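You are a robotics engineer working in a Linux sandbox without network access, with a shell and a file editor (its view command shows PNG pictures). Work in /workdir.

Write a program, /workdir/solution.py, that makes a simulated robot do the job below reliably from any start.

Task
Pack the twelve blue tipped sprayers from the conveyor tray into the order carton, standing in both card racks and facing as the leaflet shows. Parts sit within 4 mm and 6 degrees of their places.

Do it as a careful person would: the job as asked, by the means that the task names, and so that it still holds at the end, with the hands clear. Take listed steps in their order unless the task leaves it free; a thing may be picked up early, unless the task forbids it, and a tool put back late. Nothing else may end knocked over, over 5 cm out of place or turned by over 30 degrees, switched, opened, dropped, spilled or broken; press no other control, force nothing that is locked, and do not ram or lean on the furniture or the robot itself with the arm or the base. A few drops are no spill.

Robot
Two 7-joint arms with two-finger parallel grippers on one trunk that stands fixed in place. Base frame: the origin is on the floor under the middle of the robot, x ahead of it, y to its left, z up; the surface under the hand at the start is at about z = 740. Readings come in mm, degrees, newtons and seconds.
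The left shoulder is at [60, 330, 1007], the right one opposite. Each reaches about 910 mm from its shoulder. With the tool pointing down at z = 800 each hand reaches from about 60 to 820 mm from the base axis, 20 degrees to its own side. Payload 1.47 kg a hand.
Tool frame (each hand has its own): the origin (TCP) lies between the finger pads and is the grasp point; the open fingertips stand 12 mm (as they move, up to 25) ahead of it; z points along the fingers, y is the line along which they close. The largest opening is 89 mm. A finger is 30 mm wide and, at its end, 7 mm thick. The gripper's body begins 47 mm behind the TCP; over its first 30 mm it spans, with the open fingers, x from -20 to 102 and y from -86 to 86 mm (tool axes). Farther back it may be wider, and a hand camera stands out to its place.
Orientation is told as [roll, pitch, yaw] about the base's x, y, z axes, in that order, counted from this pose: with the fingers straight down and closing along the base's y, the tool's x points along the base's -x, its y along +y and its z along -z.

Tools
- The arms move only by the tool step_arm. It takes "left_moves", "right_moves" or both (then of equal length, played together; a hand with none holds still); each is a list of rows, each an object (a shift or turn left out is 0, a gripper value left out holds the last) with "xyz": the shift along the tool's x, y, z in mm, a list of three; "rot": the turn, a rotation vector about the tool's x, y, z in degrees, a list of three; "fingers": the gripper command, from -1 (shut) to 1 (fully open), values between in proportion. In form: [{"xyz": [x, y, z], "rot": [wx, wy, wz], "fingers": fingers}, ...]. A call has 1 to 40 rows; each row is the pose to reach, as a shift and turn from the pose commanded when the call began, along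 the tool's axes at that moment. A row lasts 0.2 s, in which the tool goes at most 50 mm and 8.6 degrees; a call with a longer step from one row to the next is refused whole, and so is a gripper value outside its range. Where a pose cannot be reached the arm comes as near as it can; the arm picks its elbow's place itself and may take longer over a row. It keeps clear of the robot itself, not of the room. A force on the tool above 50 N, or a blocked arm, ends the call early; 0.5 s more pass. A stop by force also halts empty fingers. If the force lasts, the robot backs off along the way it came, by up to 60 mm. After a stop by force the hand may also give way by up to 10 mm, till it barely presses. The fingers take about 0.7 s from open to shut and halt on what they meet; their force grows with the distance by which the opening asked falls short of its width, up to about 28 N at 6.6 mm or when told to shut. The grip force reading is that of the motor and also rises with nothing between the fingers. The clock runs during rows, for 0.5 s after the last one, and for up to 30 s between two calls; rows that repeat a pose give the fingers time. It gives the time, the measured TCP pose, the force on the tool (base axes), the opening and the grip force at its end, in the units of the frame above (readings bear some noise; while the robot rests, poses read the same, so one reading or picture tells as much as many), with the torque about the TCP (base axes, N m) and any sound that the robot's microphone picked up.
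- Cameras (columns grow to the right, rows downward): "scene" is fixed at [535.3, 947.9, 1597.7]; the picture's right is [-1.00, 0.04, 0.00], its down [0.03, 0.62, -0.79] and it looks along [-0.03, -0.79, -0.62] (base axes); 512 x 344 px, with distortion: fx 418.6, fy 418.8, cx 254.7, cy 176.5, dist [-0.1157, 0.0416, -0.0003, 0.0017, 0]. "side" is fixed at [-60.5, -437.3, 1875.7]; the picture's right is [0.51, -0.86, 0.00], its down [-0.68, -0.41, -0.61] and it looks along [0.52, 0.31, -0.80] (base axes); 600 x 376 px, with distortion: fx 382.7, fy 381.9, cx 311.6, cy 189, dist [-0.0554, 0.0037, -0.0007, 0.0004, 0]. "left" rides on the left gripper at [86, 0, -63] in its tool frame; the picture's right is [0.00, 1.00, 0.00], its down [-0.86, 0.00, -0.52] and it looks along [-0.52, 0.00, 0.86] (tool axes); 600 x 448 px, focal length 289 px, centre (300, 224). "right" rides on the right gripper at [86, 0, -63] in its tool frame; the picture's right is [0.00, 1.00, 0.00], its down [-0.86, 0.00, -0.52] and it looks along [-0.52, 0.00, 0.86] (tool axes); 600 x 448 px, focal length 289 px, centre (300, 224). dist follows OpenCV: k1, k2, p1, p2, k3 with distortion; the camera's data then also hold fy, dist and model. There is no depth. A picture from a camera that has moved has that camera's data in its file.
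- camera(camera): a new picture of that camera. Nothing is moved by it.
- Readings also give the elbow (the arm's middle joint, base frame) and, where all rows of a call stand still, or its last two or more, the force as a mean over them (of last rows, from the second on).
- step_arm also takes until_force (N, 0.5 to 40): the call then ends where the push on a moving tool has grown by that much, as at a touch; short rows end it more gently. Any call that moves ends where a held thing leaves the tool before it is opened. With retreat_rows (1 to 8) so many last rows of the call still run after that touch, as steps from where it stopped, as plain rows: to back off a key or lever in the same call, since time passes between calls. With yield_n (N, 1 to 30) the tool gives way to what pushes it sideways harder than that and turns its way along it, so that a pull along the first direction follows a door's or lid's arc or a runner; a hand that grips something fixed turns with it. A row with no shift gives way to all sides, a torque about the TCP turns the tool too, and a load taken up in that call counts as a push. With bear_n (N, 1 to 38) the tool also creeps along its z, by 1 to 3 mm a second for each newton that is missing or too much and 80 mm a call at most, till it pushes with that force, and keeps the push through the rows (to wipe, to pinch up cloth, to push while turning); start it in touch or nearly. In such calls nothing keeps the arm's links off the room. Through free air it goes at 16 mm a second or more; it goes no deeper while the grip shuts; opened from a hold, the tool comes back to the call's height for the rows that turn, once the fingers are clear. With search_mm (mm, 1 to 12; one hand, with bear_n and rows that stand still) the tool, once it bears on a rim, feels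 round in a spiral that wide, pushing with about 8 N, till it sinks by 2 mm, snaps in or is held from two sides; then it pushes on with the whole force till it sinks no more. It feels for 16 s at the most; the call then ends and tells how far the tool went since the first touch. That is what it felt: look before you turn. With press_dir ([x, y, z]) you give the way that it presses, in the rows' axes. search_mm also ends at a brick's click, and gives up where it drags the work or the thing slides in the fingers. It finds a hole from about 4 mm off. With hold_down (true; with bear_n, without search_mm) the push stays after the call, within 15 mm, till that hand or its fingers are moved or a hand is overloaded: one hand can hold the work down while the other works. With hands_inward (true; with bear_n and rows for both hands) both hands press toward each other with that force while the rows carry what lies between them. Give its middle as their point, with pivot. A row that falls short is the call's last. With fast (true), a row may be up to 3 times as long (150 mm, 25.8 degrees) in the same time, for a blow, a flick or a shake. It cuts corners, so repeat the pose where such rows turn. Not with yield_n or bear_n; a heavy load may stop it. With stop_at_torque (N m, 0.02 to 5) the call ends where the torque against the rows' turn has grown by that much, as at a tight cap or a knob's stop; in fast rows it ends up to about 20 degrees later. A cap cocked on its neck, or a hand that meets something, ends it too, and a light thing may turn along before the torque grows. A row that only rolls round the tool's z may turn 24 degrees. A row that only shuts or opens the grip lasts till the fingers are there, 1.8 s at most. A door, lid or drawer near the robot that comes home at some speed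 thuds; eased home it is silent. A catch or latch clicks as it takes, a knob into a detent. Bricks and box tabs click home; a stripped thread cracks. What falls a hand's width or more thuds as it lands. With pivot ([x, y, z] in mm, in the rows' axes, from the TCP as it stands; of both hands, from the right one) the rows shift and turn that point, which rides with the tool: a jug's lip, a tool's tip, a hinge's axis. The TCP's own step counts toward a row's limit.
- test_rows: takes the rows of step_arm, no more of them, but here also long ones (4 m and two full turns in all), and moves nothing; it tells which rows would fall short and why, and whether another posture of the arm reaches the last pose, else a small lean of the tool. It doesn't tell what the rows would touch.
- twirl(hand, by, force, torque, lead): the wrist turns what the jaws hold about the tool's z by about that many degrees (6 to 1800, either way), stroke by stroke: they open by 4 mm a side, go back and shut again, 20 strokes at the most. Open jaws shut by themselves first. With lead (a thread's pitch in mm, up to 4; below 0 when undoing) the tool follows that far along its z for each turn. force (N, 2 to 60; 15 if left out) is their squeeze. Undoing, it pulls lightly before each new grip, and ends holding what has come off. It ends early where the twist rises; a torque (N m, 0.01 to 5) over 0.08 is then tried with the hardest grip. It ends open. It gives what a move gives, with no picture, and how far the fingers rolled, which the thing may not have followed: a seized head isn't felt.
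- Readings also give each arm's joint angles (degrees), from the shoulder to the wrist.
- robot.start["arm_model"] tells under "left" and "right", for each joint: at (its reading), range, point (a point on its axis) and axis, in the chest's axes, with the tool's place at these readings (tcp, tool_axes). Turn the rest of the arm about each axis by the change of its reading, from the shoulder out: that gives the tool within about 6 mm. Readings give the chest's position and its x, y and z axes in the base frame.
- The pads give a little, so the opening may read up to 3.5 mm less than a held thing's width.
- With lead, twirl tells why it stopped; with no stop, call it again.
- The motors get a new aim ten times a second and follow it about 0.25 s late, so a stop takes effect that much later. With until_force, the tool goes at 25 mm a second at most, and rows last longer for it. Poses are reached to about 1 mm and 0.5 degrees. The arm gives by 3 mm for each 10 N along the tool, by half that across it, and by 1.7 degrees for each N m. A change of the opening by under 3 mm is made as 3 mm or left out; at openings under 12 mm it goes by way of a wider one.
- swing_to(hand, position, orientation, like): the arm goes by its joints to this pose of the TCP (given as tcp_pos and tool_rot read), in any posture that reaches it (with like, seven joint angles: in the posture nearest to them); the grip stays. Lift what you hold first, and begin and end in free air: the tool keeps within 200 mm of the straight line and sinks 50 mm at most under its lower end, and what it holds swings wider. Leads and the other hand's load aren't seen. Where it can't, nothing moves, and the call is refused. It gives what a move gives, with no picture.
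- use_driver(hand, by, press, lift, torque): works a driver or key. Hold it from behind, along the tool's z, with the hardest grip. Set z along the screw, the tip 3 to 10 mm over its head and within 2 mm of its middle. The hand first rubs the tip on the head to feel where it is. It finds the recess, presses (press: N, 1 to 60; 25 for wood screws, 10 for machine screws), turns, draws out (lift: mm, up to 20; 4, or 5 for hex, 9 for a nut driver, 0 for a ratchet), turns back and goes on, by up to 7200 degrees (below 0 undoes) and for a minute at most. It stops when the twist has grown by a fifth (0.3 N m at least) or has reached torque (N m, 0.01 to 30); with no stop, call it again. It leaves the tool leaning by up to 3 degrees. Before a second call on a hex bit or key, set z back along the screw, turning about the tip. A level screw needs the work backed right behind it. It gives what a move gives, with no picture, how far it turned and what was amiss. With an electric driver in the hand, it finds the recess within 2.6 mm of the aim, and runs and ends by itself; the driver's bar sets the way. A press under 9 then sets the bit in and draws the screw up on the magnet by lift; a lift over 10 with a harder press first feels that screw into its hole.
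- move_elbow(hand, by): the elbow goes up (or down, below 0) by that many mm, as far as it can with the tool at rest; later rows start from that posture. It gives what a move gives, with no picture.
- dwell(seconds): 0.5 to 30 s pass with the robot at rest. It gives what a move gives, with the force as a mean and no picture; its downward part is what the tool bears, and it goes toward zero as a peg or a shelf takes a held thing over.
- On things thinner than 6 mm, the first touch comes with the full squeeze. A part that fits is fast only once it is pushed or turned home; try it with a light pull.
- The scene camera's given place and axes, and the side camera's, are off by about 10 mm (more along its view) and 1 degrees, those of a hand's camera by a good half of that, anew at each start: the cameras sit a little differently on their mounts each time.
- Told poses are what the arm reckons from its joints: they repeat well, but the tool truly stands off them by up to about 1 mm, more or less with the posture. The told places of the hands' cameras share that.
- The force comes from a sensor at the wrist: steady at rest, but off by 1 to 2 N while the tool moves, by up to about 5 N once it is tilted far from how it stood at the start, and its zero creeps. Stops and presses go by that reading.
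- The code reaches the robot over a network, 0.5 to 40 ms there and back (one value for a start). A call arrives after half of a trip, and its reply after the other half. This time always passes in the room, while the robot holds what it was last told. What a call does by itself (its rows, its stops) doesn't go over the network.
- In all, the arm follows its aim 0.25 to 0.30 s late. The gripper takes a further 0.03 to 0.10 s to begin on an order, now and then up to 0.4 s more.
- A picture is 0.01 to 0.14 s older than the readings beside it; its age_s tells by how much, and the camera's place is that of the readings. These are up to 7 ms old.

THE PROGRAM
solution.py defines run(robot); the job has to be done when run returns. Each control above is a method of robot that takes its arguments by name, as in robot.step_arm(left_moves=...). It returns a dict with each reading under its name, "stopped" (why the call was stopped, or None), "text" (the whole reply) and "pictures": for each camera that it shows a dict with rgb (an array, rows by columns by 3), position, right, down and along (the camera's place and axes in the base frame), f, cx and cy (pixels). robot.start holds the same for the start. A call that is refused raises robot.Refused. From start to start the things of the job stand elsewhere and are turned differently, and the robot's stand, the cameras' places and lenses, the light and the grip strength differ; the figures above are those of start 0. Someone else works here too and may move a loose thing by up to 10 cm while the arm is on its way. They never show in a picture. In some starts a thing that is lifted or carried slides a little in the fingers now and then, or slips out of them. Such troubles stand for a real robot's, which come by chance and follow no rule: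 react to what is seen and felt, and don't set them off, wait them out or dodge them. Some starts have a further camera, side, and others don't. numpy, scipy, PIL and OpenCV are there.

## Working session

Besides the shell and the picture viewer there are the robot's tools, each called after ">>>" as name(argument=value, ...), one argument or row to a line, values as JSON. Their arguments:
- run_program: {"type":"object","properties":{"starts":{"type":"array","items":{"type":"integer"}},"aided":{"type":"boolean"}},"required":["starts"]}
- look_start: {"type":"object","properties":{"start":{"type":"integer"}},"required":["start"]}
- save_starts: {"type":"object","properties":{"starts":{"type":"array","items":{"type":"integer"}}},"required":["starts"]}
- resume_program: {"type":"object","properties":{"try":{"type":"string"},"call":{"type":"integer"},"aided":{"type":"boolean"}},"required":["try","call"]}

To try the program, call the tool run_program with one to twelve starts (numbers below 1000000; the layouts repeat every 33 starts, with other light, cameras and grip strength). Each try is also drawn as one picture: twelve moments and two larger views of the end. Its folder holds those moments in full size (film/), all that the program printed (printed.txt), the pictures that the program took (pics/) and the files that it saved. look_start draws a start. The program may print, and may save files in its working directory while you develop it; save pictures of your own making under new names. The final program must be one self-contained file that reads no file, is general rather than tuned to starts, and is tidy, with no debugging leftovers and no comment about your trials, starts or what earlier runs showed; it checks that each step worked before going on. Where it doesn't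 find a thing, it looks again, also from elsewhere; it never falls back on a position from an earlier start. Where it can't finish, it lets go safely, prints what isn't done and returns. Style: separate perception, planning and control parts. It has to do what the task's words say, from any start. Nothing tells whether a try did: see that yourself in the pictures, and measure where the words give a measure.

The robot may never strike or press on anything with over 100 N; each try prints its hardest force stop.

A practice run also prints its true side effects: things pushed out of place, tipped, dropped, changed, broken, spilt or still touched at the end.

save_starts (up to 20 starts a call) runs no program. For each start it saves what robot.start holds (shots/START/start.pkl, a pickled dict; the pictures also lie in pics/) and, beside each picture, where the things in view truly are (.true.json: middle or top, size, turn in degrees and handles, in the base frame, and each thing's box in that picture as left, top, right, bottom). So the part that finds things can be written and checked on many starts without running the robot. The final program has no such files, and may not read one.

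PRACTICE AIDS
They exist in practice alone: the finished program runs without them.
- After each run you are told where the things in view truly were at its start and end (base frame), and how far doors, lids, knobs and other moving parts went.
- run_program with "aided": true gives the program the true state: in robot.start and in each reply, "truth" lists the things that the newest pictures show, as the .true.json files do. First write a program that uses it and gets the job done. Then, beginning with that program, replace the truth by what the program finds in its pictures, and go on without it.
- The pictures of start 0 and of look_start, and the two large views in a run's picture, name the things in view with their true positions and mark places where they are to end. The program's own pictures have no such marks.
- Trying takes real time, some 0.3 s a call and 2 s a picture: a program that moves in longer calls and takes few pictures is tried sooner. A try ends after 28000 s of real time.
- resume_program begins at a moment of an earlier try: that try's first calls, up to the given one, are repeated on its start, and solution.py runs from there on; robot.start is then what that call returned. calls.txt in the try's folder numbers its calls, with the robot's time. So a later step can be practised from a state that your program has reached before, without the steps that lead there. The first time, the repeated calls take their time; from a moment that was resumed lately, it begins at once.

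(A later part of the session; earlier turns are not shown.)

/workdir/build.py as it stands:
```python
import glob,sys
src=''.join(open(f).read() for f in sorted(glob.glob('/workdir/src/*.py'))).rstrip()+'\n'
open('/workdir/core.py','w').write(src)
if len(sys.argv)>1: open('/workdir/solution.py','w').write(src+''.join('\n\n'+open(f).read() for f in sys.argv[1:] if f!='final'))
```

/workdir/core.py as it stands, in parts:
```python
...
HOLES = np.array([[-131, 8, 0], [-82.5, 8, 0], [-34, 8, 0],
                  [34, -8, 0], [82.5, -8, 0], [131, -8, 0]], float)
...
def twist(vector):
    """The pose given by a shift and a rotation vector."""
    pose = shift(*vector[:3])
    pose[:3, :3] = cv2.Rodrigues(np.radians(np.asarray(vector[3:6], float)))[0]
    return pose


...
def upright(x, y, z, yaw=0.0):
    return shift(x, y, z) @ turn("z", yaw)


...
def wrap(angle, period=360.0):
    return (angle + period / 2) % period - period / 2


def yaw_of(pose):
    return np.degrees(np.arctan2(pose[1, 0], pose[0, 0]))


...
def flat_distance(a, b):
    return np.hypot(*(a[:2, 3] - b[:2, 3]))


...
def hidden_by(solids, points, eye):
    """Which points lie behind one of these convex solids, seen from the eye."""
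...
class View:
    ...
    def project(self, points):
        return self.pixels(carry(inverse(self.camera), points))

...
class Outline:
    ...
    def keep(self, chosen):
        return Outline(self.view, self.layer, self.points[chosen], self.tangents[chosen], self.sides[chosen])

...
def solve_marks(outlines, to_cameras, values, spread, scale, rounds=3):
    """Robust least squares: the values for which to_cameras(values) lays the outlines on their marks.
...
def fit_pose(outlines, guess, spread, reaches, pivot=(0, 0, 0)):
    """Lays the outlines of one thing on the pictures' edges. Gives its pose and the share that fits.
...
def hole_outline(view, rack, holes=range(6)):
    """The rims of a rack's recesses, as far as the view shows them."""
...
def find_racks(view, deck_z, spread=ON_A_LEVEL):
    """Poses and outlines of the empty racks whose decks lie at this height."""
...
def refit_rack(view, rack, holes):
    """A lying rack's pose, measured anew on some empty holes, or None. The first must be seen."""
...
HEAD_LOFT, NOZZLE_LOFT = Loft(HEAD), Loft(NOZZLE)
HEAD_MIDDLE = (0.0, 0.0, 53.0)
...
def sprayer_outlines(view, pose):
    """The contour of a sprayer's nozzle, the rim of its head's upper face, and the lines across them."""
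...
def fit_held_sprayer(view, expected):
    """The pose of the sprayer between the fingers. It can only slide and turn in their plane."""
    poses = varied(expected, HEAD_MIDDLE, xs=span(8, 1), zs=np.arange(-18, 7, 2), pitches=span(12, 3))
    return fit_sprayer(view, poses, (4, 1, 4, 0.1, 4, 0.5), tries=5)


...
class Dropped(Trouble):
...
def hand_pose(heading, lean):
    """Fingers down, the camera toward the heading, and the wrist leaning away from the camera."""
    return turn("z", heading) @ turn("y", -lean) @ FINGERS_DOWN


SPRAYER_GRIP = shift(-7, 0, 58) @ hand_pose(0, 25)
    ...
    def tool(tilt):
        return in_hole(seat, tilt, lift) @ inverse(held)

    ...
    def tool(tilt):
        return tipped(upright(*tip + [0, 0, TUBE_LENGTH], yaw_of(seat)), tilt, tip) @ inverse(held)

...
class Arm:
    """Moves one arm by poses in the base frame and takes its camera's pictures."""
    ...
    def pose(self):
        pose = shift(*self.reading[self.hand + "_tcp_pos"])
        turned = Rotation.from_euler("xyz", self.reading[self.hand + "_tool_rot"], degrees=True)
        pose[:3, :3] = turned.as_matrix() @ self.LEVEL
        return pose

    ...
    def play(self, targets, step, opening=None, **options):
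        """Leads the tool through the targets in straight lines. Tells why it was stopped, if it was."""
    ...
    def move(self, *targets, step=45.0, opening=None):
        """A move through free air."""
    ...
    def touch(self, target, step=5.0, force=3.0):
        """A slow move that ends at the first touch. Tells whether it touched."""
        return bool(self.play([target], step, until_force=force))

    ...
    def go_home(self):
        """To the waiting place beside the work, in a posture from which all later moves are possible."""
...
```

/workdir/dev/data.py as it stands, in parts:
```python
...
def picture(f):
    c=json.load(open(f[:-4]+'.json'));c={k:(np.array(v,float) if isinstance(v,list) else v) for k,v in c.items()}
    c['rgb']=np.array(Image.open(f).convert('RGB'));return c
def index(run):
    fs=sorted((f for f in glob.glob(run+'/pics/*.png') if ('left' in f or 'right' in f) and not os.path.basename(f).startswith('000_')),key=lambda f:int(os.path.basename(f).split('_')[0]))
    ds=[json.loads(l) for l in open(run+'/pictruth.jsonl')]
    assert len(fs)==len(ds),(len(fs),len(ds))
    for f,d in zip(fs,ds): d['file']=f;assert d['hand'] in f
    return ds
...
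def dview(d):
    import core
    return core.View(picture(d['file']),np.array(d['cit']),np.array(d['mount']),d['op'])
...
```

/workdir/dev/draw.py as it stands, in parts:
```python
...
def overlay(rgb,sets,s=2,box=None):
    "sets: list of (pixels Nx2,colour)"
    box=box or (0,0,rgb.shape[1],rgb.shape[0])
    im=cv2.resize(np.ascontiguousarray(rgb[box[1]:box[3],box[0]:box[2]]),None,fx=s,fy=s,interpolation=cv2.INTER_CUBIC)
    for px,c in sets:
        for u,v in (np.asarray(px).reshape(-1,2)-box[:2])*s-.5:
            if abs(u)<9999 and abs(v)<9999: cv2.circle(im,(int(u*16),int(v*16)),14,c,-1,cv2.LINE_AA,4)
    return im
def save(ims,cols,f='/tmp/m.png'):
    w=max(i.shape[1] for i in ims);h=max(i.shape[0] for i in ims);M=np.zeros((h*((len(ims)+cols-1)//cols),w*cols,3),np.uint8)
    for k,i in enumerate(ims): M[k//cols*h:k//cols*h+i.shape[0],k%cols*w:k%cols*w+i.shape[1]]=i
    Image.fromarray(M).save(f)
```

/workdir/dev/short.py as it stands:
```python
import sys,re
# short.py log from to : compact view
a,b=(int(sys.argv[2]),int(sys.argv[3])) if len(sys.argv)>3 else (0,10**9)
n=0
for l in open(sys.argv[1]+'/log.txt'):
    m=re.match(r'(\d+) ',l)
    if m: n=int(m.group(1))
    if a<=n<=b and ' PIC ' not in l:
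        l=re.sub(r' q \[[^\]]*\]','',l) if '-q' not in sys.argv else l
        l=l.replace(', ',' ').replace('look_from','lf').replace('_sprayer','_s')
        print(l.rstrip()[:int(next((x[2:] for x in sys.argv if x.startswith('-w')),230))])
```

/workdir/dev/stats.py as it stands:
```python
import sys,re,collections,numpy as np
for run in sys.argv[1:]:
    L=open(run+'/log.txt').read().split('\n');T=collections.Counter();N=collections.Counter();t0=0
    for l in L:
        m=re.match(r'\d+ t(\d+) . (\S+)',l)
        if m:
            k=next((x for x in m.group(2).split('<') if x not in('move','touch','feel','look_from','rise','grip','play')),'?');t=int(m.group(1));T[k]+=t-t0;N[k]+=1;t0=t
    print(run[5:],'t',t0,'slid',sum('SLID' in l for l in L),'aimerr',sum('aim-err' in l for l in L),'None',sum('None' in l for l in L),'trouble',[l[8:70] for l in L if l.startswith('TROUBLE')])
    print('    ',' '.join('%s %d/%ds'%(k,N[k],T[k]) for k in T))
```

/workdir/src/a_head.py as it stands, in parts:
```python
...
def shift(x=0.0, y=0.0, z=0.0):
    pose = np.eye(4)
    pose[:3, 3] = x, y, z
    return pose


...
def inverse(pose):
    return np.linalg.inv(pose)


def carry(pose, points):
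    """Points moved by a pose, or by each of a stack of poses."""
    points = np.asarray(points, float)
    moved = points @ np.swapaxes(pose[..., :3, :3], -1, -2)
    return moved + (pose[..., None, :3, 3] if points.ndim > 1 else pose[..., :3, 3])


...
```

```bash
cd /workdir && python dev/stats.py runs/015_start{0,7,17}; python dev/short.py runs/015_start17 60 135 -w190
```

```text
015_start0 t 804 slid 4 aimerr 89 None 0 trouble []
     go_home 41/97s find_loose_racks 5/11s calibrate 12/30s find_carton 2/4s take_rack 10/20s lower_rack 25/53s racks_in_carton 2/3s find_in_tray 1/2s look_at_sprayer 30/72s grip_sprayer 54/92s draw_out 36/66s bring_over 18/51s thread_tube 38/107s set_down 117/196s
015_start7 t 903 slid 3 aimerr 173 None 0 trouble []
     go_home 41/88s find_loose_racks 4/9s calibrate 12/29s find_carton 2/5s take_rack 10/20s lower_rack 25/53s racks_in_carton 2/3s find_in_tray 1/2s look_at_sprayer 31/66s grip_sprayer 56/100s draw_out 36/62s bring_over 18/54s thread_tube 38/106s set_down 202/306s
015_start17 t 776 slid 2 aimerr 98 None 0 trouble []
     go_home 41/89s find_loose_racks 3/8s calibrate 12/29s find_carton 2/5s take_rack 10/19s lower_rack 25/55s racks_in_carton 2/3s find_in_tray 1/2s look_at_sprayer 30/67s grip_sprayer 54/96s draw_out 36/59s bring_over 19/58s thread_tube 36/97s set_down 104/189s
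60 t88 r move<lower_rack<pack_racks 16 [535.7 -97.2 1048.7] [-0.1 0.0 -90.1] F [0.2 0.1 -0.7] op 4.0
61 t90 r move<lower_rack<pack_racks 3 [535.8 -97.0 1031.9] [-0.1 0.0 -90.1] F [0.2 0.0 -0.3] op 4.0
    > fit_held_rack 0.0s [536.5 -96.6 982.2 | -0.7 0.2 -0.2] err [ 1.5 -0.7  0.2] yaw -0.2 tilt 0.7/0 vs expected [0.0 0.9 0.4 | -0.8 0.1 -0.2]
63 t91 r move<lower_rack<pack_racks 3 [535.6 -98.6 1025.2] [-0.1 0.5 -90.1] F [0.1 0.1 -0.6] op 4.0
64 t94 r touch<feel<lower_rack 11 [535.7 -98.5 999.6] [-0.1 0.5 -90.1] F [0.1 0.1 -0.3] op 4.0
65 t95 r touch<feel<lower_rack 3 [536.0 -101.7 999.5] [0.0 0.5 -90.0] F [0.3 0.6 -0.4] op 4.0
66 t100 r touch<feel<lower_rack 25 [535.8 -102.0 885.4] [-0.1 0.5 -90.0] F [-0.4 0.4 -0.4] op 4.0
    > fit_held_rack 0.0s [536.4 -101.2 835.7 | -0.2 0.1 -0.1] err [ 1.4 -0.2 -0.3] yaw -0.1 tilt 0.2/0 vs expected [-0.0 -0.0 -0.0 | 0.0 -0.0 0.0]
68 t102 r touch<feel<lower_rack 7 [536.2 -101.8 876.4] [-0.1 0.5 -90.1] F [-0.1 0.3 -0.4] op 4.0
69 t104 r touch<lower_rack<pack_racks 6 [536.7 -101.7 870.1] [0.0 0.5 -90.1] F [-0.2 0.2 0.6] op 4.0 stopped in row 5 (right hand): TOUCH; ~ the tool got
70 t105 r grip<lower_rack<pack_racks 1 [536.7 -101.7 870.1] [0.0 0.5 -90.1] F [-0.3 0.1 0.3] op 24.0
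71 t106 r move<lower_rack<pack_racks 5 [536.4 -101.7 915.4] [0.0 0.5 -90.1] F [0.2 0.1 0.1] op 24.0
72 t108 r move<rise<lower_rack 5 [537.2 -102.2 1039.8] [0.0 0.5 -90.1] F [0.0 0.3 0.0] op 24.0
      aim-err [-0.   1.   0.2  0.1 -0.3  0.1]
73 t110 r move<lf<racks_in_carton 6 [517.4 -101.7 1056.7] [0.2 24.8 -90.1] F [-0.1 0.7 0.2] op 24.0
      aim-err [ 1.1  1.  -0.1 -0.2 -0.2  0.1]
    > find_racks 0.2s [536.7 -5.2 820.0 | 0.0 0.0 -0.2] err [ 1.7 -1.2 -0. ] yaw -0.2 tilt 0.0/0; [537.1 -101.6 820.0 | -0.0 -0.0 -0.2] err [ 1.1 -1.6  0. ] yaw -0.2 tilt 0.0/0
75 t112 r go_home<pack_racks 0 [441.0 -469.0 1099.4] [-0.2 25.0 -90.0] F [-0.4 0.4 0.0] op 24.0
76 t115 l move<lf<calibrate 13 [517.1 -0.5 1066.1] [0.0 25.0 90.1] F [-1.0 1.4 -0.9] op 88.8
78 t117 l move<lf<calibrate 8 [439.7 16.2 1030.6] [0.1 32.1 135.1] F [-0.6 1.7 -0.4] op 88.8
      aim-err [ 0.6 -0.7  0.4 -0.   0.1 -0.1]
80 t120 l move<lf<calibrate 9 [476.1 -51.7 1060.2] [0.1 12.2 180.0] F [0.0 0.6 0.0] op 88.8
82 t122 l move<lf<calibrate 7 [415.1 -110.9 1066.1] [0.0 25.1 -144.9] F [1.1 0.3 0.6] op 88.8
84 t124 l move<lf<calibrate 9 [448.7 36.1 1016.6] [-0.3 25.3 160.2] F [-0.1 1.1 0.2] op 88.8
86 t127 l move<lf<calibrate 13 [535.9 -30.9 1042.7] [-0.1 9.9 74.9] F [-0.7 0.7 -0.5] op 88.8
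    > find_mount 0.7s [2.0 -0.6 9.0 | -0.3 0.4 0.2][-0.28 0.45 0.17]
88 t131 l go_home 0 [441.2 449.2 1100.3] [-0.2 25.0 89.9] F [-1.3 1.4 -0.6] op 88.8
89 t133 l move<lf<find_in_tray 6 [526.2 319.4 1096.4] [-0.2 25.0 90.0] F [-1.1 1.6 -0.8] op 88.8
    > find_upright_ss 2.1s 12
        [635.6 346.0 850.0 | -0.0 0.0 -92.9] err [ 0.2 -1.   0. ] yaw 0.1 tilt 0.0/0
        [635.6 258.4 850.0 | -0.0 -0.0 -93.9] err [ 1.  -1.6  0. ] yaw 0.1 tilt 0.0/0
        [414.8 346.2 850.0 | 0.0 0.0 -94.1] err [ 0.3 -0.7 -0. ] yaw -0.1 tilt 0.0/0
        [580.5 346.2 850.0 | 0.0 0.0 -90.9] err [ 0.4 -0.8  0. ] yaw 0.1 tilt 0.0/0
        [469.8 346.2 850.0 | -0.0 0.0 -87.0] err [ 0.3 -0.8 -0. ] yaw -0.0 tilt 0.0/0
        [469.7 258.5 850.0 | 0.0 -0.0 -87.8] err [ 0.  -1.5  0. ] yaw 0.2 tilt 0.0/0
        [580.4 258.4 850.0 | -0.0 -0.0 -92.0] err [ 0.1 -1.6  0. ] yaw 0.0 tilt 0.0/0
        [414.5 171.3 850.0 | 0.0 -0.0 -86.9] err [-0.1 -1.6  0. ] yaw 0.1 tilt 0.0/0
        [635.5 171.0 850.0 | -0.0 -0.0 -86.0] err [ 0.  -1.9  0. ] yaw -0.0 tilt 0.0/0
        [469.6 171.2 850.0 | -0.0 -0.0 -89.1] err [-0.2 -1.8  0. ] yaw -0.1 tilt 0.0/0
        [525.0 258.4 850.0 | 0.0 -0.0 -90.1] err [ 0.  -1.6  0. ] yaw -0.1 tilt 0.0/0
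        [524.9 171.2 850.0 | 0.0 -0.0 -90.9] err [-0.2 -1.8  0. ] yaw 0.1 tilt 0.0/0
91 t137 l move<lf<look_at_s 7 [413.8 179.3 992.7] [-0.2 25.1 92.9] F [-1.1 1.5 -0.8] op 41.6
      aim-err [-1.   0.3 -0.1  0.1  0.1  0.2]
    > fit_upright_s 0.1s [414.9 172.3 850.0 | 0.0 -0.0 -87.0] q 0.92 err [ 0.4 -0.7  0. ] yaw 0.0 tilt 0.0/0
93 t139 l move<grip_s<pack_s 6 [413.6 192.5 934.7] [-0.1 25.1 92.9] F [-1.1 1.6 -0.4] op 41.6
94 t141 l touch<feel<grip_s 9 [414.4 179.3 908.2] [-0.1 25.1 92.9] F [-1.2 1.6 -0.6] op 41.6
95 t143 l grip<grip_s<pack_s 1 [414.5 179.3 908.3] [-0.1 25.1 92.9] F [-1.2 1.6 -0.6] op 28.0
    > fit_held_s 0.1s [414.7 172.8 850.4 | 0.1 0.8 -86.8] q 0.72 err [ 0.1 -0.2  0.3] yaw 0.2 tilt 0.8/0 vs expected [-0.5 0.7 0.4 | 0.0 0.8 0.2]
    > gripped [-0.7 -0.0 -0.2 | 0.0 0.1 0.0] bias [0.5 -0.7 -0.4 | -0.0 -0.8 -0.2]
97 t145 l move<draw_out<pack_s 7 [414.4 179.4 984.7] [-0.2 25.1 92.9] F [-1.3 1.5 -1.1] op 28.0
      aim-err [-0.5  0.2 -0.8  0.1  0.   0.1]
98 t146 l move<draw_out<pack_s 4 [414.7 179.0 1055.4] [-0.1 25.1 92.9] F [-1.1 1.5 -1.0] op 28.0
99 t149 l move<lf<bring_over 13 [362.6 3.8 1054.9] [0.2 25.0 179.9] F [0.3 1.0 0.0] op 28.0
    > fit_held_s 0.1s [368.6 2.9 997.5 | -0.2 1.0 0.2] q 0.74 err [-1.4 -1.1 -0.6] yaw 0.2 tilt 1.0/0 vs expected [-0.1 -0.1 0.1 | 0.0 0.1 0.1]
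    > held same err [-0.8 -1.8 -1. ] yaw -0.2 tilt 0.3/0
    > refit_rack 0.0s [534.8 -5.1 820.0 | 0.0 0.0 -0.2] err [-0.2 -1.1 -0. ] yaw -0.2 tilt 0.0/0
101 t152 l move<lf<thread_tube 9 [445.3 3.6 954.5] [0.2 25.0 179.9] F [0.4 0.9 0.0] op 28.0
    > fit_held_s 0.1s [451.1 2.5 896.9 | -0.2 1.3 0.2] q 0.74 err [-0.9 -1.5 -0.3] yaw 0.2 tilt 1.3/0 vs expected [-0.4 -0.1 -0.1 | -0.0 0.4 0.2]
    > held same err [-0.  -2.1 -0.5] yaw -0.2 tilt 0.3/0
103 t155 l touch<thread_tube<put 13 [445.9 3.7 924.4] [0.2 25.0 179.9] F [0.3 1.0 0.1] op 28.0
104 t158 l touch<set_down<put 10 [445.5 4.1 887.9] [0.2 25.0 179.9] F [0.3 0.8 0.2] op 28.0
      aim-err [-0.5 -0.9  0.1 -0.2 -0.1 -0. ]
    > fit_held_s 0.1s [451.7 3.2 830.4 | -0.2 1.1 0.1] q 0.75 err [-1.3 -0.8 -0.8] yaw 0.1 tilt 1.1/0 vs expected [-0.1 -0.1 0.0 | 0.0 0.2 0.1]
    > held same err [-0.7 -1.4 -1. ] yaw -0.2 tilt 0.3/0
106 t160 l set_down<put<pack_s 10 [445.7 3.5 874.0] [0.2 25.0 179.9] F [0.4 0.7 0.7] op 28.0 stopped in row 10 (left hand): TOUCH; ~ the tool got
107 t161 l grip<set_down<put 1 [445.7 3.6 873.9] [0.2 25.0 179.9] F [0.1 0.9 0.4] op 33.9
108 t163 l move<set_down<put 6 [433.9 3.5 898.9] [0.2 25.0 179.9] F [0.2 0.7 0.1] op 33.9
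109 t165 l move<rise<go_home 5 [433.8 4.1 1010.2] [0.2 25.0 179.9] F [0.3 0.8 0.1] op 33.9
      aim-err [-0.1 -0.9 -0.3 -0.2 -0.1 -0. ]
110 t168 l go_home<pack_s 0 [440.1 450.8 1100.2] [-0.2 24.8 90.0] F [-1.1 1.5 -0.8] op 33.9
111 t173 r move<lf<look_at_s 16 [444.0 3.3 958.8] [0.0 24.7 179.9] F [0.1 0.5 0.4] op 41.9
      aim-err [-1.2 -0.1 -0.4  0.  -0.3 -0. ]
    > fit_s_in_hole 0.1s [453.4 2.8 816.0 | 0.0 0.0 -0.1] q 1.00 err [ 0.4 -1.2  0. ] yaw -0.1 tilt 0.0/0
113 t175 r move<grip_s<pack_s 6 [432.5 2.9 900.6] [0.0 24.7 179.9] F [-0.2 0.5 0.5] op 41.9
      aim-err [-1.4 -0.   0.   0.  -0.3 -0. ]
114 t177 r touch<feel<grip_s 8 [445.5 2.9 874.0] [0.0 24.7 179.9] F [-0.2 0.3 0.4] op 41.9
      aim-err [-0.9 -0.1 -0.4  0.  -0.3 -0. ]
115 t178 r grip<grip_s<pack_s 1 [445.5 2.9 873.3] [0.0 24.7 180.0] F [-0.3 0.5 0.2] op 28.0
    > fit_held_s 0.1s [452.6 1.1 816.9 | -0.0 1.3 0.5] q 0.77 err [-0.4 -1.8 -0.3] yaw 0.5 tilt 1.3/1 vs expected [-0.8 -0.2 0.9 | 0.0 1.3 0.6]
    > gripped [0.9 -0.0 1.1 | -0.0 -0.2 0.0] bias [0.8 0.2 -0.9 | -0.0 -1.3 -0.6]
117 t180 r move<draw_out<pack_s 7 [444.4 2.8 948.4] [0.0 24.7 179.9] F [-0.3 0.3 0.2] op 28.0
      aim-err [-1.5  0.  -0.1  0.  -0.1 -0. ]
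118 t181 r move<draw_out<pack_s 5 [445.0 3.1 1053.3] [0.0 24.7 179.9] F [-0.4 0.4 0.1] op 28.0
      aim-err [-1.  -0.3  0.3  0.  -0.1 -0. ]
119 t185 r move<lf<bring_over 14 [665.2 -105.8 1052.7] [-0.1 24.9 -90.2] F [-0.1 0.7 0.0] op 28.0
      aim-err [-0.3 -0.3  1.3  0.1  0.1  0. ]
    > fit_held_s 0.1s [666.2 -98.7 996.7 | 0.1 0.7 90.4] q 0.80 err [ 2.1 -1.7 -0.4] yaw 0.4 tilt 0.7/1 vs expected [0.3 -0.2 -0.0 | 0.0 -0.4 0.0]
    > held same err [ 1.8 -1.2 -1.1] yaw -0.2 tilt 0.2/1
    > refit_rack 0.0s [537.1 -4.8 820.0 | 0.0 0.0 -0.2] err [ 2.1 -0.8 -0. ] yaw -0.2 tilt 0.0/0
121 t187 r move<lf<thread_tube 9 [667.2 -20.6 951.9] [-0.2 24.8 -90.2] F [-0.4 1.0 -0.5] op 28.0
      aim-err [-0.2 -0.8  1.1  0.2  0.   0. ]
    > fit_held_s 0.1s [667.7 -14.1 895.8 | 0.2 1.4 90.3] q 0.78 err [ 2.7 -2.1 -0.4] yaw -0.7 tilt 1.4/1 vs expected [-0.1 -0.1 0.2 | 0.0 0.1 -0.2]
    > held same err [ 2.5 -1.2 -1.3] yaw -1.1 tilt 0.1/1
123 t190 r touch<thread_tube<put 12 [667.3 -20.7 921.7] [-0.2 24.8 -90.2] F [-0.1 0.3 0.2] op 28.0
      aim-err [-0.4 -0.7  1.2  0.2  0.   0. ]
124 t193 r touch<set_down<put 10 [666.9 -20.6 885.6] [-0.2 24.8 -90.2] F [-0.4 0.8 0.0] op 28.0
      aim-err [-0.3 -1.1  1.3  0.2  0.   0. ]
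    > fit_held_s 0.1s [667.2 -13.7 829.0 | 0.1 0.9 90.1] q 0.88 err [ 2.2 -1.7 -0.1] yaw 0.1 tilt 0.9/1 vs expected [0.3 -0.0 -0.1 | 0.0 -0.4 -0.4]
    > held same err [ 2.  -1.2 -0.8] yaw -0.1 tilt 0.1/1
126 t195 r set_down<put<pack_s 10 [667.0 -20.8 873.1] [-0.2 24.7 -90.2] F [-1.8 0.1 0.2] op 28.0 stopped in row 9 (right hand): TOUCH; ~ the tool got
      aim-err [ 0.1 -1.   0.   0.2 -0.1  0. ]
127 t196 r grip<set_down<put 1 [666.4 -20.2 873.5] [-0.1 24.8 -90.2] F [-2.9 0.0 1.1] op 31.2
128 t198 r move<set_down<put 6 [666.9 -32.2 899.2] [-0.1 24.8 -90.2] F [-0.4 0.6 0.0] op 32.0
      aim-err [ 0.7 -1.1 -0.4  0.1  0.   0. ]
129 t199 r move<lf<look_at_s 4 [667.5 -20.2 959.7] [-0.1 24.8 -90.2] F [-0.5 0.4 -0.2] op 41.9
    > fit_s_in_hole 0.1s [668.0 -13.2 816.0 | 0.0 0.0 89.9] q 0.92 err [ 2.  -1.2 -0. ] yaw -0.1 tilt 0.0/0
131 t201 r move<rise<go_home 4 [667.4 -19.9 1010.8] [-0.2 24.8 -90.2] F [-0.5 0.6 0.0] op 41.9
132 t203 r go_home<pack_s 0 [439.6 -469.8 1100.2] [0.2 24.7 -90.0] F [-0.4 0.8 -0.1] op 41.9
133 t204 l move<lf<look_at_s 6 [415.8 354.1 992.8] [-0.3 25.0 86.1] F [-1.4 1.5 -0.8] op 41.9
      aim-err [-0.9 -0.4 -0.2  0.4 -0.  -0.2]
    > fit_upright_s 0.1s [415.1 345.9 850.0 | 0.0 0.0 -94.1] q 0.91 err [ 0.6 -1.1  0. ] yaw -0.1 tilt 0.0/0
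135 t206 l move<grip_s<pack_s 6 [416.3 366.4 935.2] [-0.3 25.0 86.1] F [-1.2 1.3 -0.6] op 41.9
      aim-err [-0.7  0.3 -0.4  0.4 -0.  -0.2]
```

```bash
cd /workdir && cat > dev/exp_aim.py <<'EOF'
np.set_printoptions(precision=2, suppress=True, linewidth=200, sign=' ', floatmode='fixed')
def run(robot):
    rng=np.random.default_rng(0)
    f=open('log.txt','w')
    for hand,pts in (('right',[(667,-20,90),(620,-110,90)]),('left',[(450,0,-90),(410,-100,-90)])):
        a=Arm(robot,hand); a.go_home()
        def show(tag):
            d=a.pose[:3,3]-a.aim[:3,3]; r=Rotation.from_matrix(a.pose[:3,:3]@a.aim[:3,:3].T).as_rotvec(degrees=True)
            c=carry(a.pose@inverse(SPRAYER_GRIP),[0,0,0])-carry(a.aim@inverse(SPRAYER_GRIP),[0,0,0])
            print(hand[0],'%-10s'%tag,d,r,'collar',c,file=f)
        show('home')
        for x,y,h in pts:
            T=shift(x,y,960)@hand_pose(h,25)
            a.move(shift(0,0,100)@T);show('far')
            a.play([a.aim],5);show('rest')
            a.move(shift(0,0,40)@T);show('down60')
            a.touch(T);show('touch40')
            a.touch(shift(0,0,-14)@T,2);show('touch14')
            for k in range(5):
                v=np.append(rng.uniform(-1.5,1.5,2),0)
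                a.touch(shift(*v)@a.aim,2);show('%.1f %.1f'%tuple(v[:2]))
                if k%2: a.touch(shift(0,0,-7)@a.aim,2);show('down7')
            a.move(shift(0,0,100)@T);show('up')
        a.go_home();show('home')
    f.close()
EOF
python build.py dev/exp_aim.py
```

```text
(no output)
```

>>> run_program(
  starts=[17],
)

```text
start 17: the program ran to its end; ended at 93 s after 56 calls; force stops 0; side effects: none; picture: runs/016_start17/film.png
truly, at the start (base frame, mm): card rack middle [552.0, -264.0, 809.0], turned -94.0 degrees; blue tipped short sprayer middle [414.0, 339.0, 850.0], turned -94.0 degrees; blue tipped short sprayer middle [470.0, 339.0, 850.0], turned -87.0 degrees; blue tipped short sprayer middle [580.0, 339.0, 850.0], turned -91.0 degrees; blue tipped short sprayer middle [635.0, 339.0, 850.0], turned -93.0 degrees; blue tipped short sprayer middle [470.0, 252.0, 850.0], turned -88.0 degrees; blue tipped short sprayer middle [525.0, 252.0, 850.0], turned -90.0 degrees; card rack middle [518.0, -498.0, 809.0], turned 75.0 degrees; blue tipped short sprayer middle [580.0, 252.0, 850.0], turned -92.0 degrees; blue tipped short sprayer middle [634.0, 252.0, 850.0], turned -94.0 degrees; blue tipped short sprayer middle [415.0, 165.0, 850.0], turned -87.0 degrees; blue tipped short sprayer middle [470.0, 165.0, 850.0], turned -89.0 degrees; blue tipped short sprayer middle [525.0, 165.0, 850.0], turned -91.0 degrees; blue tipped short sprayer middle [636.0, 165.0, 850.0], turned -86.0 degrees; green tipped short sprayer middle [416.0, 252.0, 850.0], turned -86.0 degrees; red tipped short sprayer middle [525.0, 339.0, 850.0], turned -89.0 degrees
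truly, at the end (base frame, mm): card rack middle [552.0, -264.0, 809.0], turned -94.0 degrees; blue tipped short sprayer middle [414.0, 339.0, 850.0], turned -94.0 degrees; blue tipped short sprayer middle [470.0, 339.0, 850.0], turned -87.0 degrees; blue tipped short sprayer middle [580.0, 339.0, 850.0], turned -91.0 degrees; blue tipped short sprayer middle [635.0, 339.0, 850.0], turned -93.0 degrees; blue tipped short sprayer middle [470.0, 252.0, 850.0], turned -88.0 degrees; blue tipped short sprayer middle [525.0, 252.0, 850.0], turned -90.0 degrees; card rack middle [518.0, -498.0, 809.0], turned 75.0 degrees; blue tipped short sprayer middle [580.0, 252.0, 850.0], turned -92.0 degrees; blue tipped short sprayer middle [634.0, 252.0, 850.0], turned -94.0 degrees; blue tipped short sprayer middle [415.0, 165.0, 850.0], turned -87.0 degrees; blue tipped short sprayer middle [470.0, 165.0, 850.0], turned -89.0 degrees; blue tipped short sprayer middle [525.0, 165.0, 850.0], turned -91.0 degrees; blue tipped short sprayer middle [636.0, 165.0, 850.0], turned -86.0 degrees; red tipped short sprayer middle [525.0, 339.0, 850.0], turned -89.0 degrees; green tipped short sprayer middle [416.0, 252.0, 850.0], turned -86.0 degrees
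truly, parts that move: order carton far flap turns from -90 (shut) to 172 (open) degrees: 172 at the start, 172 to 172 on the way, 172 at the end; order carton left flap turns from -90 (shut) to 172 (open) degrees: 172 at the start, 172 to 172 on the way, 172 at the end; order carton right flap turns from -90 (shut) to 172 (open) degrees: 172 at the start, 172 to 172 on the way, 172 at the end; order carton near flap turns from -90 (shut) to 172 (open) degrees: 172 at the start, 172 to 172 on the way, 172 at the end
```

```bash
cd /workdir && cat runs/016_start17/log.txt
```

```text
r home       [ 0.80  1.70 -0.10] [ 0.10 -0.27  0.17] collar [ 1.05  1.80 -0.09]
r far        [ 0.00  0.10  0.00] [ 0.10  0.09  0.04] collar [-0.10  0.20  0.01]
r rest       [-0.10  0.20 -0.10] [ 0.10  0.09  0.04] collar [-0.20  0.30 -0.09]
r down60     [-0.10 -0.20  0.40] [ 0.10  0.09  0.04] collar [-0.20 -0.10  0.41]
r touch40    [ 0.00 -0.40  0.70] [-0.00  0.09  0.04] collar [-0.10 -0.40  0.70]
r touch14    [ 0.30 -0.70  0.60] [-0.00  0.09  0.04] collar [ 0.20 -0.70  0.60]
r 0.4 -0.7   [-0.11 -0.01  0.80] [ 0.10  0.09  0.04] collar [-0.21  0.09  0.81]
r -1.4 -1.5  [ 0.07  0.34  0.80] [-0.00  0.09  0.04] collar [-0.03  0.34  0.80]
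r down7      [ 0.07 -0.66  0.60] [-0.00  0.09  0.04] collar [-0.03 -0.66  0.60]
r 0.9 1.2    [ 0.23  0.20  0.80] [-0.00  0.09  0.04] collar [ 0.13  0.20  0.80]
r 0.3 0.7    [-0.09 -0.59  0.80] [-0.00  0.09  0.04] collar [-0.19 -0.59  0.80]
r down7      [ 0.41 -0.69  0.60] [-0.00  0.09  0.04] collar [ 0.31 -0.69  0.60]
r 0.1 1.3    [ 0.68 -0.09  0.10] [-0.00  0.09  0.04] collar [ 0.58 -0.09  0.10]
r up         [ 0.00 -0.40  0.20] [ 0.10  0.09  0.04] collar [-0.10 -0.30  0.21]
r far        [ 0.10 -0.20  0.10] [-0.00  0.09  0.04] collar [ 0.00 -0.20  0.10]
r rest       [ 0.10 -0.40  0.10] [-0.00  0.09  0.04] collar [ 0.00 -0.40  0.10]
r down60     [ 0.20 -0.60  0.00] [-0.00  0.09  0.04] collar [ 0.10 -0.60  0.00]
r touch40    [ 0.20 -0.30  0.50] [-0.00  0.09  0.04] collar [ 0.10 -0.30  0.50]
r touch14    [ 0.50 -0.30  0.40] [-0.00  0.09  0.04] collar [ 0.40 -0.30  0.40]
r 0.9 -1.5   [ 0.45 -0.21  0.30] [-0.00  0.09  0.04] collar [ 0.36 -0.21  0.30]
r 1.1 -1.4   [ 0.38 -0.01  0.40] [-0.00  0.09  0.04] collar [ 0.28 -0.01  0.40]
r down7      [ 0.48  0.19  0.50] [-0.00  0.09  0.04] collar [ 0.38  0.19  0.50]
r 0.7 -1.0   [-0.31  0.06  0.60] [-0.00  0.09  0.04] collar [-0.41  0.06  0.60]
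r 1.1 0.1    [-0.40 -0.16  0.60] [-0.00  0.09  0.04] collar [-0.50 -0.16  0.60]
r down7      [-0.10 -0.46  0.20] [-0.00  0.09  0.04] collar [-0.20 -0.46  0.20]
r -0.6 -0.2  [ 0.50 -0.23  0.20] [-0.00  0.09  0.04] collar [ 0.41 -0.23  0.20]
r up         [-0.10 -0.40  0.70] [-0.00 -0.00  0.00] collar [-0.10 -0.40  0.70]
r home       [ 0.10 -0.80  0.30] [ 0.10 -0.09 -0.04] collar [ 0.20 -0.70  0.31]
l home       [ 0.80  0.30 -0.20] [-0.10 -0.09 -0.16] collar [ 0.87  0.20 -0.19]
l far        [-0.30 -0.50 -0.20] [ 0.00 -0.00 -0.20] collar [-0.32 -0.50 -0.20]
l rest       [-0.20 -0.20  0.00] [ 0.00 -0.00 -0.20] collar [-0.22 -0.20  0.00]
l down60     [-0.50 -0.00  0.00] [-0.00 -0.00 -0.10] collar [-0.51  0.00  0.00]
l touch40    [ 0.10 -0.10 -0.10] [-0.00 -0.00 -0.10] collar [ 0.09 -0.10 -0.10]
l touch14    [ 0.00  0.00  0.10] [-0.00 -0.00 -0.10] collar [-0.01  0.00  0.10]
l -1.4 -1.1  [ 0.32  0.33  0.20] [-0.00 -0.00 -0.10] collar [ 0.30  0.33  0.20]
l 0.5 0.4    [-0.10 -0.11  0.10] [-0.00 -0.00 -0.10] collar [-0.11 -0.11  0.10]
l down7      [ 0.20 -0.11 -0.10] [-0.00 -0.00 -0.10] collar [ 0.19 -0.11 -0.10]
l 0.3 -0.3   [-0.14  0.23  0.00] [-0.00 -0.00 -0.10] collar [-0.16  0.23  0.00]
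l 1.5 1.4    [-0.33 -0.21  0.20] [-0.00 -0.00 -0.10] collar [-0.35 -0.21  0.20]
l down7      [-0.33 -0.11 -0.10] [-0.00 -0.00 -0.10] collar [-0.35 -0.11 -0.10]
l 0.6 0.5    [ 0.31  0.34  0.10] [-0.00 -0.00 -0.10] collar [ 0.30  0.34  0.10]
l up         [ 0.00  0.20  0.60] [-0.00 -0.00 -0.10] collar [-0.01  0.20  0.60]
l far        [-0.30 -0.30 -0.10] [-0.00 -0.00 -0.10] collar [-0.31 -0.30 -0.10]
l rest       [-0.20 -0.00  0.00] [-0.00 -0.00 -0.10] collar [-0.21  0.00  0.00]
l down60     [-0.50  0.00  0.20] [-0.00 -0.00 -0.10] collar [-0.51  0.00  0.20]
l touch40    [ 0.10  0.30 -0.40] [-0.00 -0.00 -0.10] collar [ 0.09  0.30 -0.40]
l touch14    [-0.10  0.40 -0.10] [-0.00 -0.00 -0.10] collar [-0.11  0.40 -0.10]
l 0.6 -0.3   [ 0.43  0.73  0.00] [-0.00 -0.00 -0.10] collar [ 0.42  0.73  0.00]
l -1.1 0.7   [ 0.43  0.17  0.20] [-0.00 -0.00 -0.10] collar [ 0.42  0.17  0.20]
l down7      [ 0.33  0.37 -0.30] [-0.00 -0.00 -0.10] collar [ 0.32  0.37 -0.30]
l 0.1 -0.6   [ 0.15 -0.16 -0.20] [-0.00 -0.00 -0.10] collar [ 0.14 -0.16 -0.20]
l -0.0 1.2   [-0.20 -0.03 -0.00] [-0.00 -0.00 -0.10] collar [-0.22 -0.03 -0.00]
l down7      [ 0.40 -0.13  0.50] [-0.00 -0.00 -0.10] collar [ 0.38 -0.13  0.50]
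l 1.3 -0.4   [ 0.29  0.30 -0.30] [-0.00 -0.00 -0.10] collar [ 0.28  0.30 -0.30]
l up         [ 0.00  0.60  0.50] [-0.00 -0.00 -0.10] collar [-0.01  0.60  0.50]
l home       [-0.10  0.30  0.10] [ 0.00 -0.00  0.30] collar [-0.06  0.30  0.10]
```

```bash
cd /workdir
cat > dev/t_near.py <<'EOF'
import sys; sys.path[:0]=['.','dev']
from core import *; from data import *; import core, draw
np.set_printoptions(precision=1,suppress=True,linewidth=200,sign=' ',floatmode='fixed')
def truth_racks(d):
    return [upright(t['centre'][0],t['centre'][1],820,wrap(t['yaw']+90,180)) for t in d['truth'] if 'rack' in t['name']]
ims=[]
for run in sys.argv[1:]:
    R={}
    D=index(run)
    for i,d in enumerate(D):
        if 'set_down' not in d['tag'] or 'put' not in d['tag']: continue
        v=dview(d); exp=v.tool@inverse(SPRAYER_GRIP)
        seen,q=fit_held_sprayer(v,exp)
        sp=[t for t in d['truth'] if 'sprayer' in t['name']]
        t=min(sp,key=lambda t:np.linalg.norm(t['centre']-carry(seen,[8,0,0])))
        eh=carry(seen,[8,0,0])-t['centre']
        racks=truth_racks(d)
        rack,hole=min(((r,h) for r in racks for h in range(6)),key=lambda a:np.linalg.norm(carry(a[0],HOLES[a[1]])[:2]-seen[:2,3]))
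        empty=[k for k in range(6) if abs(k-hole)==1 and all(np.linalg.norm(carry(rack,HOLES[k])[:2]-s['centre'][:2])>20 for s in sp)]
        o=hole_outline(v,rack,empty) if empty else None
        e=None
        if o is not None:
            o=o.keep(~hidden_by(HEAD_LOFT.solids+NOZZLE_LOFT.solids,carry(inverse(seen)@rack,o.points),(inverse(seen)@v.camera)[:3,3]))
            pose,share=fit_pose([o],rack,(3,3,0.01,0,0,0.3),(6,4,2,1.5,1.5),HOLES[hole])
            e=carry(pose,HOLES[hole])-carry(rack,HOLES[hole])
            if len(ims)<12 and i%3==0: ims.append(draw.overlay(picture(d['file'])['rgb'],[(v.project(carry(pose,o.points)),(255,0,0))],1))
        # far view
        f=next(x for x in D[i::-1] if 'bring_over' in x['tag']); fv=dview(f)
        fr=min(truth_racks(f),key=lambda r:flat_distance(r,rack))
        fp=refit_rack(fv,fr,[hole]+empty); ef=carry(fp,HOLES[hole])-carry(fr,HOLES[hole])
        hd=round(yaw_of(seen)/90)*90
        print(d['n'],d['hand'][0],hd,hole,empty,'held',eh,'q%.2f'%q,'far',ef[:2],'near',None if e is None else (e[:2],len(o.points),'%.2f'%share),'near-far',None if e is None else (e-ef)[:2]) if '-v' in os.environ.get('V','') else None
        if e is not None: R.setdefault((d['hand'],hd),[]).append(np.r_[(ef-eh)[:2],(e-eh)[:2],(e-ef)[:2]])
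    for k in R: print(run,k,len(R[k]),'far-held, near-held, near-far',np.mean(R[k],0),np.std(R[k],0))
draw.save(ims,4)
EOF
python build.py; V=-v python dev/t_near.py runs/015_start7; python dev/t_near.py runs/015_start{0,17} runs/014_start3
```

```text
107 l 0 1 [0, 2] held [-1.0 -2.9  1.4] q1.00 far [-2.8  0.7] near (array([-1.1, -2.8]), 24, '0.83') near-far [ 1.8 -3.5]
139 r 90 5 [4] held [ 0.7  0.7 -0.6] q0.98 far [ 0.9  0.3] near (array([ 0.9,  0.8]), 26, '1.00') near-far [ 0.1  0.4]
188 l 0 1 [0, 2] held [-1.2 -3.3  1.1] q0.99 far [-3.2  1.2] near (array([-1.1, -3.3]), 24, '0.88') near-far [ 2.2 -4.5]
218 r 90 5 [4] held [ 0.5  0.7 -0.0] q0.98 far [ 0.4  0.5] near (array([ 0.2,  0.6]), 25, '1.00') near-far [-0.2  0.0]
246 l 0 1 [0, 2] held [-1.0 -2.2  1.2] q0.99 far [-2.6  0.8] near (array([-0.8, -2.7]), 24, '0.88') near-far [ 1.8 -3.5]
278 r 90 4 [3] held [ 0.3  1.2 -0.3] q0.96 far [ 0.3  0.2] near (array([ 0.1,  0.4]), 26, '1.00') near-far [-0.2  0.2]
300 l 0 1 [0, 2] held [-0.6 -2.8  1.2] q0.99 far [-3.4  0.5] near (array([-1.3, -2.9]), 24, '0.92') near-far [ 2.1 -3.4]
328 r 90 4 [3] held [ 1.0  0.5  0.5] q0.96 far [ 1.1  0.5] near (array([ 0.7,  0.4]), 25, '1.00') near-far [-0.4 -0.0]
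350 l 0 1 [0, 2] held [-1.0 -3.2  1.6] q0.99 far [-2.9  0.7] near (array([-0.9, -2.7]), 24, '0.92') near-far [ 2.0 -3.4]
381 r 90 3 [2] held [-0.1  0.9 -0.4] q0.95 far [ 0.7  0.4] near (array([ 0.1,  0.6]), 23, '1.00') near-far [-0.5  0.2]
409 l 0 1 [0, 2] held [-0.3 -3.4  1.2] q0.94 far [-2.8  1.0] near (array([-0.9, -2.5]), 24, '0.88') near-far [ 1.9 -3.5]
441 r 90 3 [2] held [ 0.9  1.1 -0.1] q0.93 far [ 0.6  0.1] near (array([ 0.5,  0.7]), 23, '1.00') near-far [-0.1  0.6]
469 l -90 2 [1] held [-2.9 -1.8  1.1] q0.97 far [-1.7  1.2] near (array([-2.7, -1.0]), 25, '1.00') near-far [-1.0 -2.2]
491 l -90 2 [1] held [-2.4 -2.1  0.3] q0.96 far [-1.3  1.1] near (array([-2.4, -1.2]), 25, '1.00') near-far [-1.1 -2.2]
513 l -90 1 [0] held [-2.9 -1.9  0.2] q0.95 far [-1.4  1.5] near (array([-2.8, -0.9]), 25, '1.00') near-far [-1.4 -2.4]
535 l -90 1 [0] held [-3.1 -1.4  0.9] q1.00 far [-2.0  1.2] near (array([-3.4, -1.2]), 25, '1.00') near-far [-1.4 -2.4]
557 l -90 0 [] held [-2.8 -1.2  0.7] q0.99 far [-0.9  1.5] near None near-far None
579 l -90 0 [] held [-3.1 -1.6  1.1] q0.96 far [-1.4  1.5] near None near-far None
runs/015_start7 ('left', 0) 6 far-held, near-held, near-far [-2.1  3.8 -0.2  0.2  2.0 -3.6] [ 0.4  0.5  0.3  0.4  0.1  0.4]
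runs/015_start7 ('right', 90) 6 far-held, near-held, near-far [ 0.1 -0.5 -0.1 -0.3 -0.2  0.2] [ 0.3  0.4  0.3  0.3  0.2  0.2]
runs/015_start7 ('left', -90) 4 far-held, near-held, near-far [ 1.2  3.0 -0.0  0.7 -1.2 -2.3] [ 0.2  0.3  0.2  0.3  0.2  0.1]
runs/015_start0 ('left', 0) 6 far-held, near-held, near-far [-0.1 -0.2  0.3  0.2  0.4  0.4] [ 0.5  0.4  0.4  0.4  0.2  0.2]
runs/015_start0 ('right', 90) 6 far-held, near-held, near-far [-0.4 -0.3 -0.4 -0.4  0.0 -0.1] [ 0.5  0.4  0.5  0.5  0.2  0.2]
runs/015_start0 ('left', -90) 4 far-held, near-held, near-far [ 0.0  0.2  0.1  0.3  0.1  0.1] [ 0.3  0.4  0.2  0.5  0.2  0.2]
runs/015_start17 ('left', 0) 6 far-held, near-held, near-far [-0.5 -1.0  0.0 -0.6  0.5  0.4] [ 0.4  0.6  0.4  0.4  0.1  0.3]
runs/015_start17 ('right', 90) 6 far-held, near-held, near-far [-0.6 -0.8 -0.9 -0.4 -0.3  0.5] [ 0.3  0.4  0.2  0.5  0.2  0.2]
runs/015_start17 ('left', -90) 4 far-held, near-held, near-far [-0.0  0.5 -0.2  0.6 -0.2  0.1] [ 0.3  0.4  0.2  0.3  0.2  0.2]
runs/014_start3 ('left', 0) 6 far-held, near-held, near-far [-0.6 -0.3  0.0 -0.0  0.6  0.3] [ 0.4  0.5  0.4  0.4  0.3  0.2]
runs/014_start3 ('right', 90) 6 far-held, near-held, near-far [-0.0 -0.5  0.3 -0.5  0.3 -0.0] [ 0.6  0.5  0.6  0.5  0.1  0.4]
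runs/014_start3 ('left', -90) 1 far-held, near-held, near-far [-0.7  0.4 -0.2  0.2  0.5 -0.2] [ 0.0  0.0  0.0  0.0  0.0  0.0]
```

```bash
cd /workdir && cat > dev/t_mount2.py <<'EOF'
import sys; sys.path[:0]=['.','dev']
from core import *; from data import *; import core, time
np.set_printoptions(precision=2,suppress=True,linewidth=200,sign=' ',floatmode='fixed')
def find_mount2(views, deck_z, sp, sr):
    racks, outlines, owners = [], [], []
    for view in views:
        for pose, outline in find_racks(view, deck_z, (8, 8, 8, 1, 1, 3)):
            known = [k for k, rack in enumerate(racks) if flat_distance(rack, pose) < 45 and abs(wrap(yaw_of(rack) - yaw_of(pose))) < 5]
            if not known: racks.append(upright(*pose[:2, 3], deck_z, yaw_of(pose)))
            owners.append(known[0] if known else len(racks) - 1); outlines.append(outline)
    n=len(views)
    def to_cameras(values):
        poses = [rack @ upright(x, y, 0, yaw) for rack, (x, y, yaw) in zip(racks, values[6+6*n:].reshape(-1, 3))]
        backs = {view: inverse(view.tool@twist(e)@inverse(view.tool)@view.told@twist(values[:6])) for view,e in zip(views,values[6:6+6*n].reshape(-1,6))}
        return [backs[outline.view] @ poses[k] for outline, k in zip(outlines, owners)]
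    spread = np.array([5, 5, 5, 0.6, 0.6, 0.6] +([sp]*3+[sr]*3)*n+ [20, 20, 3] * len(racks))
    values, share = np.zeros(len(spread)), 0.0
    for scale in (10, 3, 1, 0.6):
        values, share = solve_marks(outlines, to_cameras, values, spread, scale)
    if os.environ.get('V'): print(values[6:6+6*n].reshape(-1,6))
    return values[:6],share
for run in sys.argv[1:]:
    D=index(run)
    for hand,z in (('right',814),('left',820)):
        ds=[d for d in D if d['hand']==hand and 'calibrate' in d['tag']][:6]
        if not ds: continue
        vs=[dview(d) for d in ds]
        H=[]
        for d in [d for d in D if d['hand']==hand and 'set_down' in d['tag']][:18:3]:
            v=dview(d); seen,q=fit_held_sprayer(v,v.tool@inverse(SPRAYER_GRIP))
            pose,q=fit_pose(sprayer_outlines(v,seen),seen,(4,4,4,0.1,4,3),(2,1.5,1.5),HEAD_MIDDLE)
            H.append((v,inverse(v.camera)@pose))
        for sp,sr in ((.001,.001),(.5,.1),(.5,.3)):
            t=time.time();m,share=find_mount2(vs,z,sp,sr)
            lat=[np.r_[carry(inverse(v.tool)@v.told@twist(m)@p,HEAD_MIDDLE)[1],yaw_of(SPRAYER_GRIP@inverse(v.tool)@v.told@twist(m)@p)] for v,p in H]
            print(run[5:],hand[0],sp,sr,m,'%.2f %.1fs'%(share,time.time()-t),'held y,yaw',np.mean(lat,0) if lat else '')
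EOF
python dev/t_mount2.py runs/015_start{7,0,17} runs/014_start3
```

```text
015_start7 r 0.001 0.001 [-1.47  2.89 -0.34  0.42 -0.18 -0.74] 1.00 0.7s held y,yaw [-0.73  0.17]
015_start7 r 0.5 0.1 [-1.19  2.98 -0.31  0.43 -0.23 -0.74] 1.00 0.7s held y,yaw [-0.54  0.17]
015_start7 r 0.5 0.3 [-1.18  3.04 -0.28  0.42 -0.24 -0.67] 1.00 0.7s held y,yaw [-0.58  0.10]
015_start7 l 0.001 0.001 [  0.62   1.34 -10.27  -0.64  -0.25  -0.38] 0.89 1.0s held y,yaw [ 1.22  0.47]
015_start7 l 0.5 0.1 [-1.18  4.08 -9.53 -0.09  0.08 -0.50] 1.00 1.0s held y,yaw [ 0.13  0.63]
015_start7 l 0.5 0.3 [-1.38  3.38 -9.60 -0.11  0.12 -0.39] 1.00 1.0s held y,yaw [-0.06  0.53]
015_start0 r 0.001 0.001 [-1.19 -0.55 -9.41 -0.07 -0.32  0.09] 1.00 0.8s held y,yaw [ 0.20  0.10]
015_start0 r 0.5 0.1 [-1.45 -0.38 -9.30 -0.02 -0.24 -0.01] 1.00 0.8s held y,yaw [ 0.15  0.20]
015_start0 r 0.5 0.3 [-1.48 -0.34 -9.28 -0.02 -0.23 -0.02] 1.00 0.8s held y,yaw [ 0.16  0.22]
015_start0 l 0.001 0.001 [-1.68 -1.10 -1.13 -0.33 -0.24 -0.53] 1.00 0.9s held y,yaw [ 0.10  0.15]
015_start0 l 0.5 0.1 [-1.13 -1.04 -0.86 -0.31 -0.39 -0.38] 1.00 1.0s held y,yaw [ 0.29 -0.02]
015_start0 l 0.5 0.3 [-1.22 -1.06 -0.84 -0.31 -0.41 -0.29] 1.00 1.0s held y,yaw [ 0.11 -0.10]
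015_start17 r 0.001 0.001 [ -2.18   0.64 -12.71  -0.35  -0.61  -0.38] 1.00 0.9s held y,yaw [ 0.26  0.16]
015_start17 r 0.5 0.1 [ -2.67   0.96 -12.51  -0.29  -0.59  -0.37] 1.00 0.9s held y,yaw [-0.20  0.16]
015_start17 r 0.5 0.3 [ -2.89   1.00 -12.54  -0.29  -0.58  -0.27] 1.00 0.8s held y,yaw [-0.46  0.06]
015_start17 l 0.001 0.001 [ 2.01 -0.55  8.97 -0.28  0.45  0.17] 0.99 0.9s held y,yaw [-0.70  0.12]
015_start17 l 0.5 0.1 [ 2.33 -0.46  9.04 -0.28  0.38  0.17] 0.99 0.9s held y,yaw [-0.49  0.10]
015_start17 l 0.5 0.3 [ 2.36 -0.35  9.04 -0.26  0.36  0.15] 0.99 0.9s held y,yaw [-0.48  0.12]
014_start3 r 0.001 0.001 [-5.79 -1.43  2.21 -0.06  0.52 -0.56] 0.99 0.8s held y,yaw [ 0.57  0.24]
014_start3 r 0.5 0.1 [-5.85 -1.15  2.24 -0.06  0.47 -0.26] 0.99 0.8s held y,yaw [ 0.24 -0.07]
014_start3 r 0.5 0.3 [-5.77 -1.13  2.24 -0.06  0.44 -0.28] 0.99 0.8s held y,yaw [ 0.29 -0.05]
014_start3 l 0.001 0.001 [ 2.16 -4.64 -9.90 -0.41  0.43  0.11] 1.00 1.1s held y,yaw [ 0.35 -0.22]
014_start3 l 0.5 0.1 [ 2.43 -4.09 -9.67 -0.32  0.37  0.10] 1.00 1.1s held y,yaw [ 0.53 -0.21]
014_start3 l 0.5 0.3 [ 2.42 -4.03 -9.67 -0.31  0.35  0.10] 1.00 1.1s held y,yaw [ 0.47 -0.21]
```

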